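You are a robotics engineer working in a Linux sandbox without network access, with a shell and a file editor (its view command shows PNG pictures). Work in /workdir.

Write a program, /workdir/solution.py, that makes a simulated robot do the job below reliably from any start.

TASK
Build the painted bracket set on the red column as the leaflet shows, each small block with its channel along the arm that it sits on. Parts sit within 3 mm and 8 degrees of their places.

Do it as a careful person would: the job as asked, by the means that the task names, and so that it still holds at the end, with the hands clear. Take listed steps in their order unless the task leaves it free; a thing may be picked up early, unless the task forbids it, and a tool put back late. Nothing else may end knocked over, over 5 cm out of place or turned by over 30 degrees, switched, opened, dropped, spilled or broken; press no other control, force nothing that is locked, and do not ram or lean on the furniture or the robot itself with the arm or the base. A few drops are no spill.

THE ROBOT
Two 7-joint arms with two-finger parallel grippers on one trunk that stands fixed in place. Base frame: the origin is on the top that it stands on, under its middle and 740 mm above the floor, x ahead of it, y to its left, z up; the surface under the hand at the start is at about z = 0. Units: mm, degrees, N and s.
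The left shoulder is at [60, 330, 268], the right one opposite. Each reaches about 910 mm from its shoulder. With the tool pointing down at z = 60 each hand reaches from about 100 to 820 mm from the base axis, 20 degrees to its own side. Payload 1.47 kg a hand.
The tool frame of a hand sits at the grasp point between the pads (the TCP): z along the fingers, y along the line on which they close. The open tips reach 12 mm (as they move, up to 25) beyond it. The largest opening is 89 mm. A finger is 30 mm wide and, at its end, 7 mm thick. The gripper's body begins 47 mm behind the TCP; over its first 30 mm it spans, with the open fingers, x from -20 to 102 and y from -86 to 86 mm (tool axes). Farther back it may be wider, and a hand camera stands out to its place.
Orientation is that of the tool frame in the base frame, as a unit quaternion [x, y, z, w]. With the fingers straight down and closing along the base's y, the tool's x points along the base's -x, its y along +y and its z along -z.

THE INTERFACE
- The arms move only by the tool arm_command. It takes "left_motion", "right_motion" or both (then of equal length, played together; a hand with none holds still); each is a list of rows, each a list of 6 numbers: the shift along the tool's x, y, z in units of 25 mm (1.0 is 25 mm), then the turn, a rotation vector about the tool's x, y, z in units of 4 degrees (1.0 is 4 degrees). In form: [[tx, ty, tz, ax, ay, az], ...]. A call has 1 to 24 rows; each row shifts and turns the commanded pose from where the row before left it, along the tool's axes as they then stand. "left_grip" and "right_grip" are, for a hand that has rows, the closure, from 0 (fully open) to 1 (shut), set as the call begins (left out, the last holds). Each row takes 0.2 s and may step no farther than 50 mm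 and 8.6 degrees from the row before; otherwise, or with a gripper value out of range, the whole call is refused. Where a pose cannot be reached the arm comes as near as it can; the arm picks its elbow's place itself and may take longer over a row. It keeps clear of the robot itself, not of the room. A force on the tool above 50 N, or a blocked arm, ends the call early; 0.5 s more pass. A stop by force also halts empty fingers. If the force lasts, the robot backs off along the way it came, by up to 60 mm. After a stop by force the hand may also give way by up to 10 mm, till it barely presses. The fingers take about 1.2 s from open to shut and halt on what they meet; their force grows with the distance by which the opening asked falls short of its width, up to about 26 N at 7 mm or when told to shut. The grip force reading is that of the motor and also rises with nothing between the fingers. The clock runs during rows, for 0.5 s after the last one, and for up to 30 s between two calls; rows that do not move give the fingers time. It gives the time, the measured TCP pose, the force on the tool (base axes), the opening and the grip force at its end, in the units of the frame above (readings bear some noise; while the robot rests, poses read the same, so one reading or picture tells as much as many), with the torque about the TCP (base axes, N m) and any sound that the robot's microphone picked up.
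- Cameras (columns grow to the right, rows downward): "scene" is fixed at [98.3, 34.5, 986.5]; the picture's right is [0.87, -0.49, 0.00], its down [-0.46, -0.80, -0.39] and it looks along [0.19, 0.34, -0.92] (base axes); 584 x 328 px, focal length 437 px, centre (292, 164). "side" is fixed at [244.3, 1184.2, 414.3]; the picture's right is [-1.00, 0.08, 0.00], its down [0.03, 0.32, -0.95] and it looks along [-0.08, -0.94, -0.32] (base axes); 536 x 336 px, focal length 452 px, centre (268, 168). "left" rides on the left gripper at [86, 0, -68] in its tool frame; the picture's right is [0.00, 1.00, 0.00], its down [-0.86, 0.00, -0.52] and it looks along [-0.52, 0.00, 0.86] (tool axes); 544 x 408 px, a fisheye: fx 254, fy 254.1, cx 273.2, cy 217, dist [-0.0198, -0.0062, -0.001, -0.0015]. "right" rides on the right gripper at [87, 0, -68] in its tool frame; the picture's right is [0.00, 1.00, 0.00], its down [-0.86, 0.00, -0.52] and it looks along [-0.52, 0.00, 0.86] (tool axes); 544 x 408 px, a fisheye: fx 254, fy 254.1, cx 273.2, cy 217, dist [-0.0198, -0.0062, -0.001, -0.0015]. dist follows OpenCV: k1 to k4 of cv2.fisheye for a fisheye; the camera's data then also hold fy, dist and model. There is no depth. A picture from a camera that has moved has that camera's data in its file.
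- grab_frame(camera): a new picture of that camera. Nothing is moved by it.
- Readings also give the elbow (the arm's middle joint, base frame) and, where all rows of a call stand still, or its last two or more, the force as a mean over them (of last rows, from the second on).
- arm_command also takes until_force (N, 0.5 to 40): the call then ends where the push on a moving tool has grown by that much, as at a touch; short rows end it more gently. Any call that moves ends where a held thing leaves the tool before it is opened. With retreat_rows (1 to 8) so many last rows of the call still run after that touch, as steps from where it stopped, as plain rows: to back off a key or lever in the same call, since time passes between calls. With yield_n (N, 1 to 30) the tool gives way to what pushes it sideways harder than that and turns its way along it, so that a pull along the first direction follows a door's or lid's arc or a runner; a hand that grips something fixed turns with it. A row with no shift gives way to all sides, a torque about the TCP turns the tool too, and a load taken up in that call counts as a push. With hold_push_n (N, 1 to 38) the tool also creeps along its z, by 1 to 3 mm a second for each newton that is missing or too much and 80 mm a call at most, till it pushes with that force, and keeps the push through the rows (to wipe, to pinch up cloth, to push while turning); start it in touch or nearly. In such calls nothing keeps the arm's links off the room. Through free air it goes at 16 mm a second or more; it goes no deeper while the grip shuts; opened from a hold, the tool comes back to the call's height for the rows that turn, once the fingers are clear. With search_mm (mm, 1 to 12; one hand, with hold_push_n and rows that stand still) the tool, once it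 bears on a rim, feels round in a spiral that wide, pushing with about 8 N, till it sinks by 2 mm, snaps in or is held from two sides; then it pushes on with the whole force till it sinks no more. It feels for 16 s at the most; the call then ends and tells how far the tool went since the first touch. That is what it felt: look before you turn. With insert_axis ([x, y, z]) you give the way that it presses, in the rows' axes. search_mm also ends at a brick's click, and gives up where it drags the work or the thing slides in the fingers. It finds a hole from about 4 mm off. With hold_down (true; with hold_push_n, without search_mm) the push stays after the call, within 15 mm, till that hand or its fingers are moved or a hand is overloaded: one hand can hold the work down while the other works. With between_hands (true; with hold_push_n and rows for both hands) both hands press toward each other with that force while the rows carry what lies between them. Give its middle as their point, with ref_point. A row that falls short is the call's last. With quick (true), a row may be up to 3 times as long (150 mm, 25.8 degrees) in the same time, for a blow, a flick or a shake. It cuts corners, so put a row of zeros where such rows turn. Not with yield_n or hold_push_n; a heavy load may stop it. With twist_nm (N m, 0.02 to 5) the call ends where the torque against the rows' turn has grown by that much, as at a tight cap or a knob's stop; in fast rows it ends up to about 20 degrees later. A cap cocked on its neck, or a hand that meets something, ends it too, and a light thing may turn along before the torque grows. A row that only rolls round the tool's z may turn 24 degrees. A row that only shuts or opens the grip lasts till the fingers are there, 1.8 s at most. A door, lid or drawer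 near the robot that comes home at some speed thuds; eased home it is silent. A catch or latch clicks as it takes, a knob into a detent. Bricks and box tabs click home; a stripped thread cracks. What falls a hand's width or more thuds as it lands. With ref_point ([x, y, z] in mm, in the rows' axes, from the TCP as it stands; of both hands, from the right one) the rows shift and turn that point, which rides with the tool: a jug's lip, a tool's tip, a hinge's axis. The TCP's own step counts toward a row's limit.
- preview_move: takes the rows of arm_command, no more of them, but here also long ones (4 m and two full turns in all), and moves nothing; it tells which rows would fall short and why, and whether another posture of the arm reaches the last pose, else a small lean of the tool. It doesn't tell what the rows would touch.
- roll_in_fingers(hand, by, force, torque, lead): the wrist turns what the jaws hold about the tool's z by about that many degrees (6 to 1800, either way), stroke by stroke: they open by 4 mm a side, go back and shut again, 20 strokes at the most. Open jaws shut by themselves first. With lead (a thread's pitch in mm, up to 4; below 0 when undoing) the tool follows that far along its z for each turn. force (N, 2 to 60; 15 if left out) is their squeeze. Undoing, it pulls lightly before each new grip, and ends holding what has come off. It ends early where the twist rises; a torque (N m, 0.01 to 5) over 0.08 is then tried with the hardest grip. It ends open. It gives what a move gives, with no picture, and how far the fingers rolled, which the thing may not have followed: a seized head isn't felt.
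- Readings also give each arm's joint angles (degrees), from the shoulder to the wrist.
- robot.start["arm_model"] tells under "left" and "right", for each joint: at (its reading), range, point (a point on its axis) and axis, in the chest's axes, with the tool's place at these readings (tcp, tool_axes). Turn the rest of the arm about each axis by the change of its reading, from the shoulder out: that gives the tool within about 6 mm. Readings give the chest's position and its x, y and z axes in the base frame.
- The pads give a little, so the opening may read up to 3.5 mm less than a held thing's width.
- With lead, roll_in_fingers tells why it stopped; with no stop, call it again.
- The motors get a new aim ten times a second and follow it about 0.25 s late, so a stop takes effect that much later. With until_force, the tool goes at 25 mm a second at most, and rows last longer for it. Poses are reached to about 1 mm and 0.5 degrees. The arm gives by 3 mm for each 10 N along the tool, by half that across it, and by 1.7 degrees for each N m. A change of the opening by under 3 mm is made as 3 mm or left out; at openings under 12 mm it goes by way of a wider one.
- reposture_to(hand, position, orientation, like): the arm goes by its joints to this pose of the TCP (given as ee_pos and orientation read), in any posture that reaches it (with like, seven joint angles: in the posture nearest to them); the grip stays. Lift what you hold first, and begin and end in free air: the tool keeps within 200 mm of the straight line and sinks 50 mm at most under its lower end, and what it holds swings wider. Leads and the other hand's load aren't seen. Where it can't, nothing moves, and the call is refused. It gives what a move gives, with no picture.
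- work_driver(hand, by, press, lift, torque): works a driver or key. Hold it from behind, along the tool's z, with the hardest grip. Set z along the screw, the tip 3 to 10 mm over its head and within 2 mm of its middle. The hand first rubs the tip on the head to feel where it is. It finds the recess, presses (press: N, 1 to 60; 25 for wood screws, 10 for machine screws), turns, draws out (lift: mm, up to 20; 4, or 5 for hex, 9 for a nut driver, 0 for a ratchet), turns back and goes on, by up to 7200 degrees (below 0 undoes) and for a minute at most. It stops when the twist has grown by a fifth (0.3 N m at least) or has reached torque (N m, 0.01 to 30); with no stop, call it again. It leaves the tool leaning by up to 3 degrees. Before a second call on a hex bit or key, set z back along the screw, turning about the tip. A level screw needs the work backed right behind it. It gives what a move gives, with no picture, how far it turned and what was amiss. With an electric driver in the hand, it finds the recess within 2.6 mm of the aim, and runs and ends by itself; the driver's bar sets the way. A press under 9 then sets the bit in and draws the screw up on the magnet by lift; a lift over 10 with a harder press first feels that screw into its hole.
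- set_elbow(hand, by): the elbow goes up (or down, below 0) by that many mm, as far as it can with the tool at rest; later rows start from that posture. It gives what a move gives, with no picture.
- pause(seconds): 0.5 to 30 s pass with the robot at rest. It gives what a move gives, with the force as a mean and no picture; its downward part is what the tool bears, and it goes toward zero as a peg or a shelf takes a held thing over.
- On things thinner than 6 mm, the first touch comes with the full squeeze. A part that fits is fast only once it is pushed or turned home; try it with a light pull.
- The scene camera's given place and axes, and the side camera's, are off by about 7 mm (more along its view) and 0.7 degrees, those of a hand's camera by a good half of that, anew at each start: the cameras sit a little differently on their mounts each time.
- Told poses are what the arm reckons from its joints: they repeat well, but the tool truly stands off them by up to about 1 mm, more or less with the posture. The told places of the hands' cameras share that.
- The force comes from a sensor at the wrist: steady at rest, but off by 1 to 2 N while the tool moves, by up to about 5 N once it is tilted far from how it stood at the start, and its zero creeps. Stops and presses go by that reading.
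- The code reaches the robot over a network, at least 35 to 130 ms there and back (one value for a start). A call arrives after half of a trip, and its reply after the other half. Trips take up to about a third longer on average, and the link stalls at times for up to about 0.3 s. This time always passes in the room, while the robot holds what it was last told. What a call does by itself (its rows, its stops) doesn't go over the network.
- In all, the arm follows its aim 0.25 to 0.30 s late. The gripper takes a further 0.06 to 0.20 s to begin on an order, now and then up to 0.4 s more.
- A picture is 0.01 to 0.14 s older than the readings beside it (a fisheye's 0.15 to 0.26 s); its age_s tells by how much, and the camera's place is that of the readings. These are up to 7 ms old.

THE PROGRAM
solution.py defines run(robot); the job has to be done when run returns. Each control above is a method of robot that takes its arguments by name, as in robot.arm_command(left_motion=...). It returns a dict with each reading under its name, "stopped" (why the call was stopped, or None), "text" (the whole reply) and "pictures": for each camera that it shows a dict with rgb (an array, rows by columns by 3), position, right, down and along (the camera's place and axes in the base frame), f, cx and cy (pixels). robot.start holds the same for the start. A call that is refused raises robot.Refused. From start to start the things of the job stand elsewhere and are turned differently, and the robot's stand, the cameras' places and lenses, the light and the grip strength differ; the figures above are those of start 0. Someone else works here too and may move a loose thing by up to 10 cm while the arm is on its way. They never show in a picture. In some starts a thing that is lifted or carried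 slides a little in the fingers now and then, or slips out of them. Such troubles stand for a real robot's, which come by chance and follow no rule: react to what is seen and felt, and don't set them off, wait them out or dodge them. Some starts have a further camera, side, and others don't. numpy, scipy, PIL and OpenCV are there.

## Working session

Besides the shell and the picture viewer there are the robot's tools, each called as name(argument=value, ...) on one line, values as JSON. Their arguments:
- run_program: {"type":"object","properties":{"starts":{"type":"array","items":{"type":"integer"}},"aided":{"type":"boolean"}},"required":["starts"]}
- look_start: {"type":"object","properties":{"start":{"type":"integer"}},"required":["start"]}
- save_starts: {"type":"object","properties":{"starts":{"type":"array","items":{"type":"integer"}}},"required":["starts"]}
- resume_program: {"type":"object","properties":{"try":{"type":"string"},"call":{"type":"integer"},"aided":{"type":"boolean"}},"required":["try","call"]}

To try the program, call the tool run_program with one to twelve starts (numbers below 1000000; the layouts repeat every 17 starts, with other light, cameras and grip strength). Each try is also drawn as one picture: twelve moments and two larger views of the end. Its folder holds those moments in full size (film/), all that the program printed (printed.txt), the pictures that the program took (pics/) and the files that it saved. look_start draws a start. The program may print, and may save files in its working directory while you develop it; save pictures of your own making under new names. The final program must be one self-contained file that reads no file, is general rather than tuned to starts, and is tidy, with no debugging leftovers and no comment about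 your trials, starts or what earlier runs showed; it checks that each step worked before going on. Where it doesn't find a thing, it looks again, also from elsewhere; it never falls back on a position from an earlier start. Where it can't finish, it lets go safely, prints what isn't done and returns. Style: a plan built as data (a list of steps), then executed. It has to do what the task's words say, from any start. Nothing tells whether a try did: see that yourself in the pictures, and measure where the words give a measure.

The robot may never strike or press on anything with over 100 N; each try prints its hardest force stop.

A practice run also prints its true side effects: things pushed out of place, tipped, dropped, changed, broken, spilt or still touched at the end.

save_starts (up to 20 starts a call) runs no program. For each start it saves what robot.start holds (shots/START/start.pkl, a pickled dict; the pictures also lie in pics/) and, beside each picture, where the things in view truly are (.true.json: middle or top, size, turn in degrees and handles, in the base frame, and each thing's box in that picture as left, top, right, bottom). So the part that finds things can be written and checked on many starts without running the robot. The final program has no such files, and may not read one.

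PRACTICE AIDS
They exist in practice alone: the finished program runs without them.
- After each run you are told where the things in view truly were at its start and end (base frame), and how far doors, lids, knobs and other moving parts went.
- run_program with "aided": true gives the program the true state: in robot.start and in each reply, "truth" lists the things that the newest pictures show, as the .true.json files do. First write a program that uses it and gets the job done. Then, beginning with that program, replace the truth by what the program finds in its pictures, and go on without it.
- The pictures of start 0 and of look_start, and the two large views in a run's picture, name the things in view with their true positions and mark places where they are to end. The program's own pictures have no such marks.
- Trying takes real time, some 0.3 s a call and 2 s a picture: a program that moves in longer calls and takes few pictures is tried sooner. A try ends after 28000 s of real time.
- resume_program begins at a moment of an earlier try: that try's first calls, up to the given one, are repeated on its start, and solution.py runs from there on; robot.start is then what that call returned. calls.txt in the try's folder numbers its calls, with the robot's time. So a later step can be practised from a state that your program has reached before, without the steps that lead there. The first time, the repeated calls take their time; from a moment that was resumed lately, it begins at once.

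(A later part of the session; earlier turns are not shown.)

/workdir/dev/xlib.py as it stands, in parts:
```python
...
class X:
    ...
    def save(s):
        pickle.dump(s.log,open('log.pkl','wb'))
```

View /workdir/v/a.png

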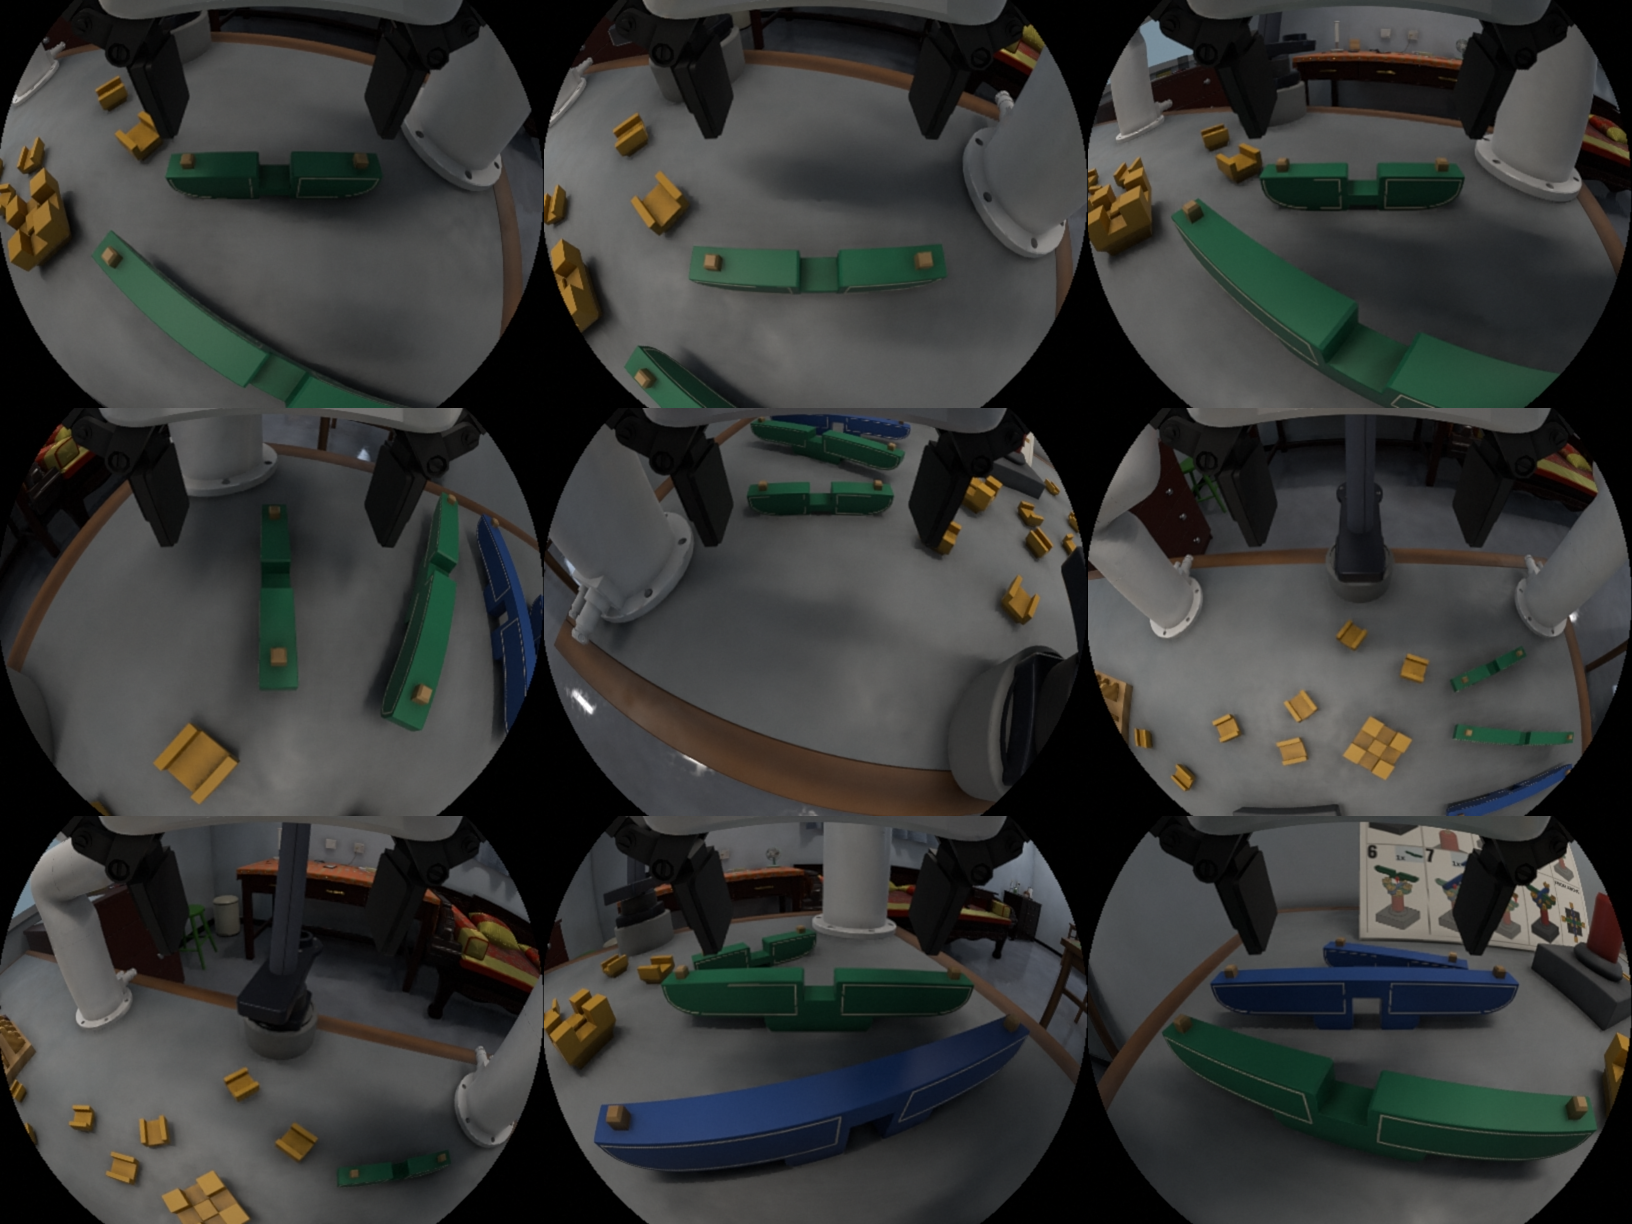

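```bash
cd /workdir
cat > dev/fit0.py <<'EOF'
import numpy as np, cv2, pickle, itertools
from scipy.spatial import ConvexHull
from scipy.spatial.transform import Rotation as Rot
np.set_printoptions(precision=2,suppress=True,linewidth=170)
def rot(v): return Rot.from_rotvec(v,degrees=True).as_matrix()
def box(x0,x1,y0,y1,z0,z1): return np.array(list(itertools.product((x0,x1),(y0,y1),(z0,z1))),float)
def taper(a,b,z0,z1,x=0,n=4):
    t=(np.arange(n)+.5)*2*np.pi/n; ring=np.c_[np.cos(t),np.sin(t)]/np.cos(np.pi/n)
    return np.r_[np.c_[ring*a+[x,0],[z0]*n],np.c_[ring*b+[x,0],[z1]*n]]
def slab(prof,h,s=1): return np.array([(s*x,y,z) for x,z in prof for y in (-h,h)],float)
class Shape:
    def __init__(s,pieces,step=2.0,like=None):
        s.pieces=pieces; s.planes=[]
        for v in pieces:
            e=ConvexHull(v).equations; _,i=np.unique(e.round(4),axis=0,return_index=True); s.planes.append(e[np.sort(i)])
        if like is not None:
            s.idx=like.idx
        else:
            idx=[]
            for k,(v,pl) in enumerate(zip(pieces,s.planes)):
                on=np.abs(v@pl[:,:3].T+pl[:,3])<1e-3
                for i,j in itertools.combinations(range(len(v)),2):
                    if (on[i]&on[j]).sum()>=2:
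                        L=np.linalg.norm(v[j]-v[i]); n=max(1,int(L/step))
                        idx+=[(k,i,j,(m+.5)/n) for m in range(n)]
            s.idx=idx; s.make()
            t=s.tan; a=np.cross(t,[.31,.53,.79]); a/=np.linalg.norm(a,axis=1)[:,None]; b=np.cross(t,a)
            ang=(np.arange(48)+.37)*2*np.pi/48
            ring=s.pts[:,None]+.05*(a[:,None]*np.cos(ang)[:,None]+b[:,None]*np.sin(ang)[:,None])
            ins=np.zeros(ring.shape[:2],bool)
            for pl in s.planes: ins|=(ring@pl[:,:3].T+pl[:,3]<0).all(-1)
            f=ins.mean(1); keep=(np.abs(f-.5)>.06)&(f<.9)
            s.idx=[i for i,k in zip(idx,keep) if k]
        s.make()
    def make(s):
        A=np.array([s.pieces[k][i] for k,i,j,t in s.idx]);B=np.array([s.pieces[k][j] for k,i,j,t in s.idx]);t=np.array([i[3] for i in s.idx])
        s.pts=A+(B-A)*t[:,None]; s.tan=(B-A)/np.linalg.norm(B-A,axis=1)[:,None]
    def hides(s,eye,X):
        d=eye-X; L=np.linalg.norm(d,axis=1); d=d/L[:,None]; out=np.zeros(len(X),bool)
        for pl in s.planes:
            num=-(X@pl[:,:3].T+pl[:,3]+.02); den=d@pl[:,:3].T
            with np.errstate(divide='ignore',invalid='ignore'): t=num/den
            lo=np.where(den<0,t,0).max(1).clip(0); hi=np.minimum(np.where(den>0,t,1e9).min(1),L)
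            out|=hi>lo+.05
        return out
def cap(p):
    b0,b1,z1,z2,zf,ch,bo,zb,zt,w=p
    return [taper(b0,b1,0,z1),taper(b1,w,z1,z2),taper(w,w,z2,zf),taper(bo,bo,zf,zb)]+[box(a*ch,a*w,b*ch,b*w,zf,zt) for a in(-1,1) for b in (-1,1)]
def small(p):
    b0,b1,z1,z2,zf,ch,zt,w=p
    return [taper(b0,b1,0,z1),taper(b1,w,z1,z2),taper(w,w,z2,zf)]+[box(-w,w,b*ch,b*w,zf,zt) for b in (-1,1)]
def arm(p,long,green):
    L,h,zt,nw,nz,px,pb,pt,ph,ze,xe,xm,zm,z0,fw=p
    if not long: z0=0
    P=[]
    for s in (-1,1):
        P+=[slab([(nw,z0),(xe,z0),(xm,zm),(L,ze),(L,zt),(nw,zt)],h,s),taper(pb,pt,zt,ph,s*px)]
        if long: P.append(box(s*nw,s*fw,-h,h,0,z0))
    P.append(box(-nw,nw,-h,h,0 if long else 3,nz) if green else box(-nw,nw,-h,h,nz,zt))
    return P
def column(p):
    w,zp,tb,tt,zc,zt=p
    return [taper(w,w,0,zp),taper(tb,tt,zc,zt),taper(21,21,zp,zc,n=64)]
DEF={'cap':(cap,[21,23,7,14,21,9.5,8.5,24,35,28]),'small':(small,[11,12.5,4,8,12,9.5,21,15]),
'sgreen':(lambda p:arm(p,0,1),[64,9,28,9.5,14,53,3,2.5,33,18,40,56,6,0,0]),
'sblue':(lambda p:arm(p,0,0),[64,9,28,9.5,14,53,3,2.5,33,18,40,56,6,0,0]),
'lgreen':(lambda p:arm(p,1,1),[104,9,40,9.5,24,93,3,2.5,45,30,80,96,18,12,30]),
'lblue':(lambda p:arm(p,1,0),[104,9,40,9.5,24,93,3,2.5,45,30,80,96,18,12,30]),
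'col':(column,[65,40,7,6,125,137])}
def gripper(w):
    tip=25-55*(1-np.sqrt(1-((w/2-9)/55)**2)); P=[box(-38,38,-60,60,-120,-50)]
    for s in(-1,1):
        P+=[np.r_[box(-17,17,s*(w/2-1),s*(w/2+9),tip-1,tip+1),box(-17,17,s*(w/2-1),s*(w/2+17),tip-45,tip-43)],box(-20,20,s*(w/2-1),s*(w/2+48),tip-80,tip-36)]
    sh=Shape.__new__(Shape); sh.planes=[ConvexHull(v).equations for v in P]; return sh
class View:
    def __init__(s,pic,rd=None,h=None):
        s.pic=pic; s.img=pic['rgb'].astype(np.float32); s.C0=np.array([pic['right'],pic['down'],pic['along']]); s.p0=np.array(pic['position'])
        s.h=h; s.K=np.array([pic['f'],pic['fy'],pic['cx'],pic['cy']]); s.set(np.zeros(6))
        s.tp=np.array(rd[h+'_ee_pos']); s.tR=Rot.from_quat(rd[h+'_orientation']).as_matrix(); s.grip=gripper(rd[h+'_grip_width'])
    def set(s,m):
        s.C=rot(m[3:6]).T@s.C0; s.p=s.p0+m[:3]@s.C0
    def cam(s,X): return (X-s.p)@s.C.T
    def pix(s,v):
        r=np.hypot(v[...,0],v[...,1])+1e-9; th=np.arctan2(r,v[...,2]); k=s.pic['dist']
        d=th*(1+k[0]*th**2+k[1]*th**4+k[2]*th**6+k[3]*th**8)/r
        return np.stack([s.K[2]+s.K[0]*d*v[...,0],s.K[3]+s.K[1]*d*v[...,1]],-1)
    def project(s,X): return s.pix(s.cam(X))
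def visible(v,sh,R,p,others=()):
    X=sh.pts@R.T+p; u=v.project(X)
    ok=(np.hypot(u[:,0]-272,u[:,1]-204)<255)&(u[:,1]>6)&(u[:,1]<385)
    ok&=~sh.hides((v.p-p)@R,sh.pts); ok&=~v.grip.hides((v.p-v.tp)@v.tR,(X-v.tp)@v.tR)
    for s2,R2,p2 in others: ok&=~s2.hides((v.p-p2)@R2,(X-p2)@R2)
    return np.flatnonzero(ok)
def measure(v,sh,R,p,i,rng):
    X=sh.pts[i]@R.T+p; u=v.project(X); t=v.project(X+sh.tan[i]@R.T*.5)-u; l=np.linalg.norm(t,axis=1); t/=l[:,None]+1e-9; n=np.c_[-t[:,1],t[:,0]]
    d=np.arange(-rng-1,rng+1.01,.25)
    g=(u[:,None,None]+n[:,None,None]*d[None,:,None,None]+t[:,None,None]*np.array([-1,0,1.])[None,None,:,None]).astype(np.float32).reshape(len(u),-1,2)
    a=cv2.remap(v.img,g[...,0],g[...,1],cv2.INTER_CUBIC).reshape(len(u),len(d),3,3).mean(2)
    m=np.linalg.norm(a[:,6:]-a[:,:-6],axis=2); dd=d[3:-3]
    pk=(m[:,1:-1]>m[:,:-2])&(m[:,1:-1]>=m[:,2:]); sc=np.where(pk,np.sqrt(m[:,1:-1])*np.exp(-.5*(dd[1:-1]/(rng*.7))**2),0)
    k=sc.argmax(1)+1; r=np.arange(len(u)); y0,y1,y2=m[r,k-1],m[r,k],m[r,k+1]
    off=dd[k]+.25*.5*(y0-y2)/(y0-2*y1+y2-1e-9)
    w=np.clip((y1-4)/15,0,1)*(sc.max(1)>0)
    return u+n*off.clip(-rng-1,rng+1)[:,None],n,w
def draw(v,items,S=4,crop=None,gain=1.5):
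    im=cv2.resize(np.clip(v.img*gain,0,255).astype(np.uint8),None,fx=S,fy=S,interpolation=cv2.INTER_CUBIC); U=[]
    for sh,R,p in items:
        i=visible(v,sh,R,p); u=(v.project(sh.pts[i]@R.T+p)+.5)*S-.5; U.append(u)
        for a in u: cv2.circle(im,(int(round(a[0])),int(round(a[1]))),1,(255,0,255),-1)
    if crop:
        U=np.vstack(U); c=(U.min(0)+U.max(0))/2; r=(U.max(0)-U.min(0)).max()/2+25
        im=cv2.resize(cv2.getRectSubPix(im,(int(2*r),int(2*r)),tuple(c)),(crop,crop),interpolation=cv2.INTER_AREA)
    return im[::-1,::-1]
EOF
cat > dev/ba0.py <<'EOF'
import sys; sys.path.insert(0,'/workdir/dev')
from fit0 import *
from PIL import Image
from scipy.optimize import least_squares
L=pickle.load(open('/workdir/runs/005_start3/log.pkl','rb'))
V=[View(r['pictures'][c],rd,c) for t,c,r,rd in L]
T={'col':(408,-78,-168),'cap':(254,19,57),'small':(262,-82,110),'sgreen':(164,179,106),'sblue':(418,179,73),'lgreen':(271,210,74),'lblue':(353,203,-89)}
SH={k:Shape(f(p)) for k,(f,p) in DEF.items()}
pose={k:np.array([x,y,0,0,0,a],float) for k,(x,y,a) in T.items()}
def Rp(q): return rot([0,0,q[5]]),q[:3]
m=np.zeros(6)
names=['cap','small','sgreen','sblue','lgreen','lblue']
# mount from rough models
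for rng in (12,10,8,6,5,4,3,3,2,2):
    O=[]
    for v in V: v.set(m)
    for v,l in zip(V,L):
        k=l[0]
        if k not in names: continue
        i=visible(v,SH[k],*Rp(pose[k])); u,n,w=measure(v,SH[k],*Rp(pose[k]),i,rng); O.append((v,k,i,u,n,w))
    def f(x):
        out=[]
        for v,k,i,u,n,w in O:
            v.set(x); R,p=Rp(pose[k]); out.append(((v.project(SH[k].pts[i]@R.T+p)-u)*n).sum(1)*w)
        return np.concatenate(out)
    s=least_squares(f,m,loss='cauchy',f_scale=rng/3); m=s.x; print(rng,m,np.median(abs(s.fun)))
for v in V: v.set(m)
pickle.dump(m,open('/workdir/dev/m0.pkl','wb'))
ims=[draw(V[i],[(SH[L[i][0]],*Rp(pose[L[i][0]]))],crop=540) for i in (0,3,12,17,23,27)]
Image.fromarray(np.vstack([np.hstack(ims[:3]),np.hstack(ims[3:])])).save('/workdir/v/a.png')
EOF
python3 dev/ba0.py
```

```text
12 [ 4.5   1.16 -0.99  0.9  -0.5   0.03] 1.312918787368965
10 [ 4.45  0.53 -0.85  0.75 -0.26  0.09] 1.080235614921957
8 [ 4.23  0.44 -0.78  0.73 -0.15  0.14] 0.9636451176216738
6 [ 4.12  0.32 -0.7   0.67 -0.1   0.16] 0.8451971961429751
5 [ 4.07  0.25 -0.61  0.64 -0.08  0.18] 0.7692497787102655
4 [ 4.05  0.17 -0.53  0.6  -0.07  0.19] 0.6994170607905009
3 [ 4.04  0.1  -0.46  0.56 -0.06  0.2 ] 0.598853420546069
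3 [ 4.04  0.09 -0.44  0.55 -0.06  0.21] 0.6006485428182227
2 [ 3.98 -0.01 -0.37  0.51 -0.03  0.23] 0.4454373653084374
2 [ 3.97 -0.06 -0.34  0.49 -0.02  0.25] 0.44602164420220547
```

View /workdir/v/a.png

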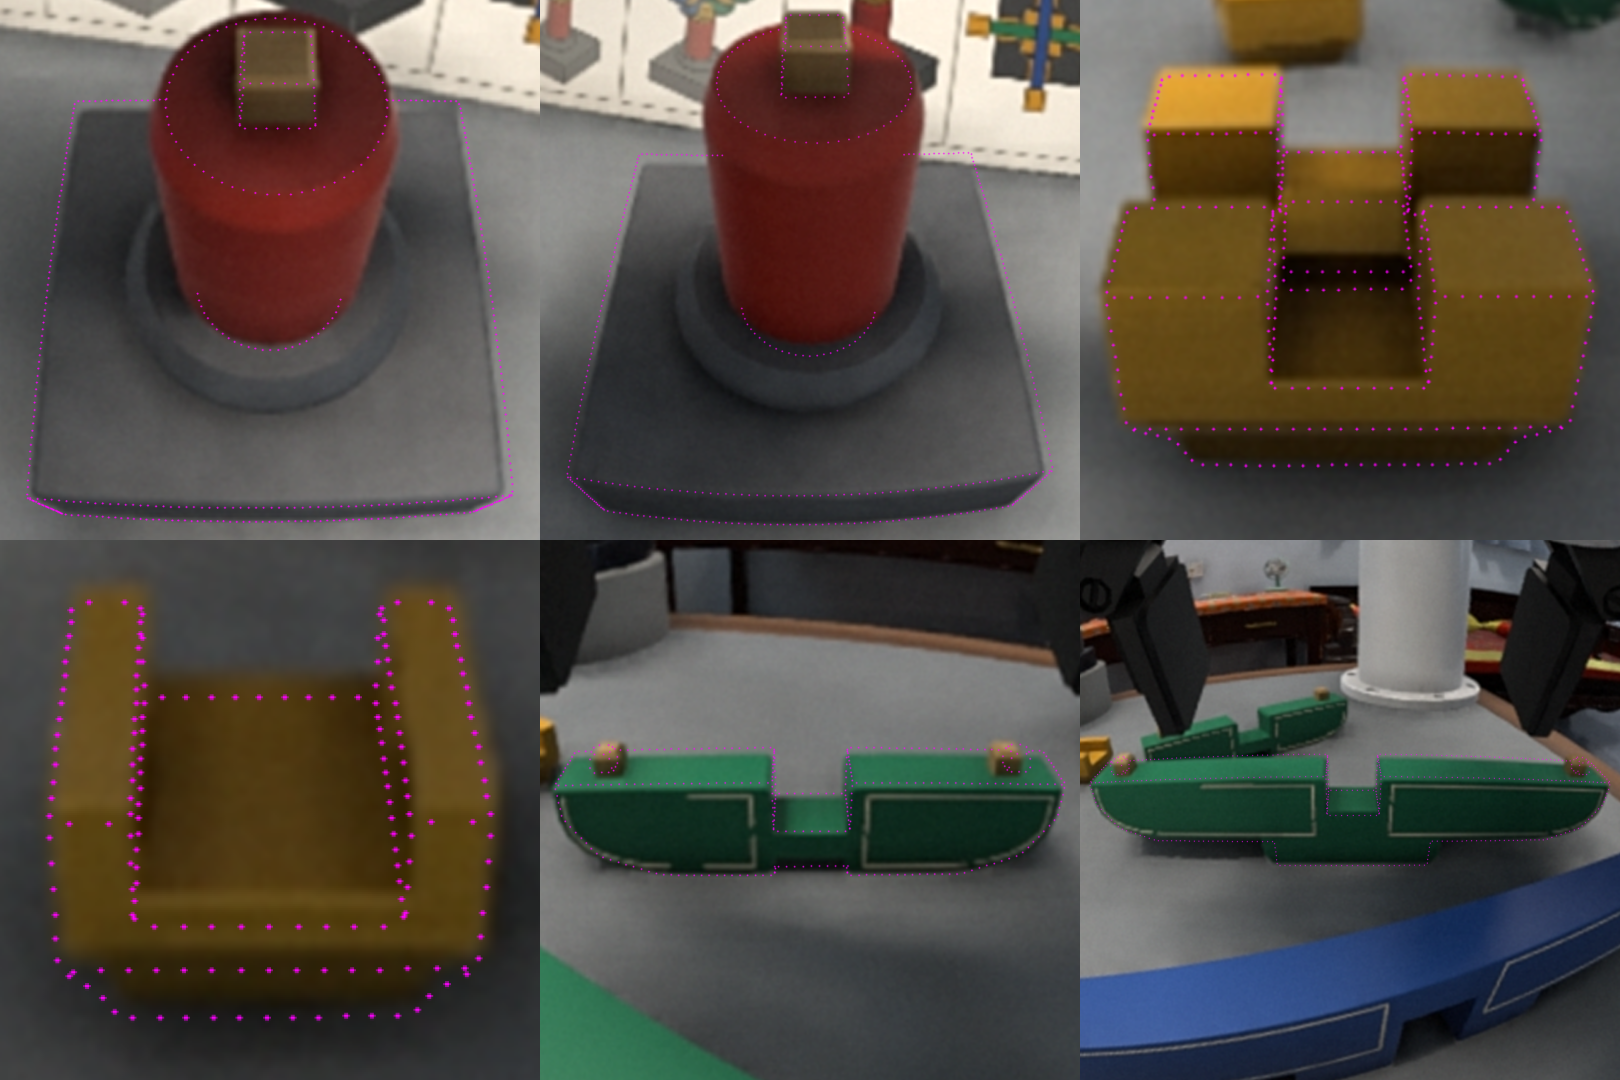

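```bash
cd /workdir; cat > dev/ba1.py <<'EOF'
import sys; sys.path.insert(0,'/workdir/dev')
from fit0 import *
from PIL import Image
L=pickle.load(open('/workdir/runs/005_start3/log.pkl','rb'))[:38]
V=[View(r['pictures'][c],rd,c) for t,c,r,rd in L]
T={'col':(408,-78,-168),'cap':(254,19,57),'small':(262,-82,110),'sgreen':(164,179,106),'sblue':(418,179,73),'lgreen':(271,210,74),'lblue':(353,203,-89)}
def col2(p):
    w,zp,tb,tt,zc,zt,rc,zb,w2=p
    return [taper(w,w,0,zb),taper(w,w2,zb,zp),taper(tb,tt,zc,zt),taper(rc,rc,zc-1,zc,n=48),taper(23,23,zp,zc-9,n=64)]
DEF['col']=(col2,[65,38,7,7,126,137,21,36,63])
DEF['cap'][1][7]=26
DEF['small'][1][4]=13
SH0={k:Shape(f(p)) for k,(f,p) in DEF.items()}
s=SH0['col']; s.idx=[i for i,X in zip(s.idx,s.pts) if i[0]!=4 and not(i[0]==3 and X[2]<125.9)]; s.make()
names=list(T)
x={'m':pickle.load(open('/workdir/dev/m0.pkl','rb')),'K':np.zeros(4)}; sig={'m':np.array([4,4,4,.5,.5,.5]),'K':np.array([1,1,1,1.])*float(sys.argv[1])}
for k in names:
    x['p'+k]=np.array([T[k][0],T[k][1],0,T[k][2]],float); sig['p'+k]=np.array([.5,.5,.3,.4])
    x['s'+k]=np.array(DEF[k][1],float); sig['s'+k]=np.ones(len(DEF[k][1]))*1.0
for i in range(len(V)): x[i]=np.zeros(3); sig[i]=np.ones(3)*.3
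x0={k:v.copy() for k,v in x.items()}
K0=V[0].K.copy()
def shape(k):
    s=Shape.__new__(Shape); s.pieces=DEF[k][0](x['s'+k]); s.idx=SH0[k].idx; s.planes=SH0[k].planes; s.make(); return s
def Rp(k): q=x['p'+k]; return rot([0,0,q[3]]),q[:3]
def setv(i): v=V[i]; v.set(x['m']); v.p=v.p+x[i]; v.K=K0+x['K']
off={};n=0
for k in x: off[k]=n; n+=len(x[k])
for rng in (4,3,3,2,2,1.5,1.5,1.5):
    H=np.zeros((n,n)); g=np.zeros(n); res={}
    SH={k:Shape(DEF[k][0](x['s'+k]),like=SH0[k]) for k in names}
    dS={}
    for k in names:
        dS[k]=[]
        for j in range(len(x['s'+k])):
            x['s'+k][j]+=.01; dS[k].append(shape(k).pts); x['s'+k][j]-=.01
    for a,l in enumerate(L):
        k=l[0]; setv(a); v=V[a]; sh=SH[k]
        i=visible(v,sh,*Rp(k)); u,nn,w=measure(v,sh,*Rp(k),i,rng)
        def f(pts=sh.pts):
            setv(a); R,p=Rp(k); return ((v.project(pts[i]@R.T+p)-u)*nn).sum(1)
        r=f(); J=np.zeros((len(r),n))
        for key in ('m','K','p'+k,a):
            for j in range(len(x[key])):
                x[key][j]+=.01; J[:,off[key]+j]=(f()-r)/.01; x[key][j]-=.01
        for j,pts in enumerate(dS[k]): J[:,off['s'+k]+j]=(f(pts)-r)/.01
        w=w/(1+(r/(rng/3))**2)**2; H+=J.T@(J*w[:,None]); g+=J.T@(w*r); res.setdefault(k,[]).append(r)
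    for k in x:
        sl=slice(off[k],off[k]+len(x[k])); H[sl,sl]+=np.diag(1/sig[k]**2); g[sl]+=(x[k]-x0[k])/sig[k]**2
    d=-np.linalg.solve(H,g)
    for k in x: x[k]+=d[off[k]:off[k]+len(x[k])]
    print(rng,{k:round(float(np.median(abs(np.concatenate(r)))),2) for k,r in res.items()})
for k in x:
    if isinstance(k,str): print(k,x[k])
print(np.std([x[i] for i in range(len(V))],axis=0))
pickle.dump(x,open('/workdir/dev/x1.pkl','wb'))
for a in range(len(V)): setv(a)
def plane(v,o,ex,ey,w,h,s):
    u,t=np.meshgrid((np.arange(int(w*s))-w*s/2)/s,(np.arange(int(h*s))-h*s/2)/s)
    p=v.project(o+u[...,None]*ex+t[...,None]*ey).astype(np.float32)
    im=np.clip(cv2.remap(v.img,p[...,0],p[...,1],cv2.INTER_CUBIC)*2.2,0,255).astype(np.uint8)
    im[::int(10*s),::4]=(255,0,255); im[::4,::int(10*s)]=(255,0,255)
    return im
ims=[]
for a in (23,36,27,31):
    k=L[a][0]; R,p=Rp(k); sg=np.sign((V[a].p-p)@R[:,1])
    ims.append(plane(V[a],p+R@[0,9*sg,20],R[:,0],np.array([0,0,-1.]),220,60,7)[35:-35])
Image.fromarray(np.vstack(ims)).save('/workdir/v/a.png')
EOF
python3 dev/ba1.py 1 | tail -19 | head -3;  python3 dev/ba1.py 0.001
```

```text
1.5 {'col': 0.18, 'cap': 0.23, 'small': 0.23, 'sgreen': 0.29, 'lgreen': 0.28, 'lblue': 0.25, 'sblue': 0.28}
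1.5 {'col': 0.18, 'cap': 0.23, 'small': 0.22, 'sgreen': 0.29, 'lgreen': 0.28, 'lblue': 0.25, 'sblue': 0.27}
m [ 3.83 -1.22  0.36  0.33  0.13  0.23]
4 {'col': 0.68, 'cap': 0.76, 'small': 1.0, 'sgreen': 0.78, 'lgreen': 0.98, 'lblue': 0.67, 'sblue': 1.05}
3 {'col': 0.27, 'cap': 0.43, 'small': 0.31, 'sgreen': 0.53, 'lgreen': 0.45, 'lblue': 0.39, 'sblue': 0.57}
3 {'col': 0.21, 'cap': 0.31, 'small': 0.27, 'sgreen': 0.44, 'lgreen': 0.34, 'lblue': 0.34, 'sblue': 0.4}
2 {'col': 0.19, 'cap': 0.26, 'small': 0.27, 'sgreen': 0.33, 'lgreen': 0.3, 'lblue': 0.27, 'sblue': 0.31}
2 {'col': 0.18, 'cap': 0.25, 'small': 0.24, 'sgreen': 0.31, 'lgreen': 0.29, 'lblue': 0.26, 'sblue': 0.29}
1.5 {'col': 0.18, 'cap': 0.23, 'small': 0.23, 'sgreen': 0.3, 'lgreen': 0.28, 'lblue': 0.25, 'sblue': 0.28}
1.5 {'col': 0.18, 'cap': 0.23, 'small': 0.22, 'sgreen': 0.29, 'lgreen': 0.28, 'lblue': 0.25, 'sblue': 0.27}
1.5 {'col': 0.18, 'cap': 0.23, 'small': 0.22, 'sgreen': 0.29, 'lgreen': 0.28, 'lblue': 0.24, 'sblue': 0.27}
m [ 3.84 -1.33  0.73  0.26  0.03  0.23]
K [ 0. -0.  0.  0.]
pcol [ 407.98  -78.16   -0.31 -168.3 ]
scol [ 64.01  37.09   6.93   7.05 125.86 136.11  21.85  36.83  63.91]
pcap [253.65  18.78  -0.1   56.93]
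scap [20.97 22.71  7.   14.26 20.63  9.39  7.99 25.5  34.83 27.92]
psmall [262.09 -81.41  -0.14 109.68]
ssmall [10.98 12.25  4.13  7.8  12.62  9.46 20.56 14.95]
psgreen [164.23 178.52   0.26 106.15]
ssgreen [64.01  8.86 25.86  9.4  12.67 52.22  3.19  2.94 32.44 18.13 39.98 55.86  6.13  0.    0.  ]
psblue [418.32 178.57  -0.08  72.84]
ssblue [63.94  8.93 25.79  9.55 13.   52.57  3.41  2.62 33.03 18.36 39.86 55.52  6.31  0.    0.  ]
plgreen [270.7  209.85   0.05  73.86]
slgreen [104.09   8.94  37.73   9.37  24.61  92.43   3.62   3.36  43.49  29.79  80.03  96.47  17.25  12.16  30.  ]
plblue [353.31 202.93   0.05 -89.05]
slblue [103.77   8.99  38.82   9.42  24.    91.95   3.55   2.53  44.15  29.72  79.93  96.19  18.    14.55  29.97]
[0.29 0.21 0.3 ]
```

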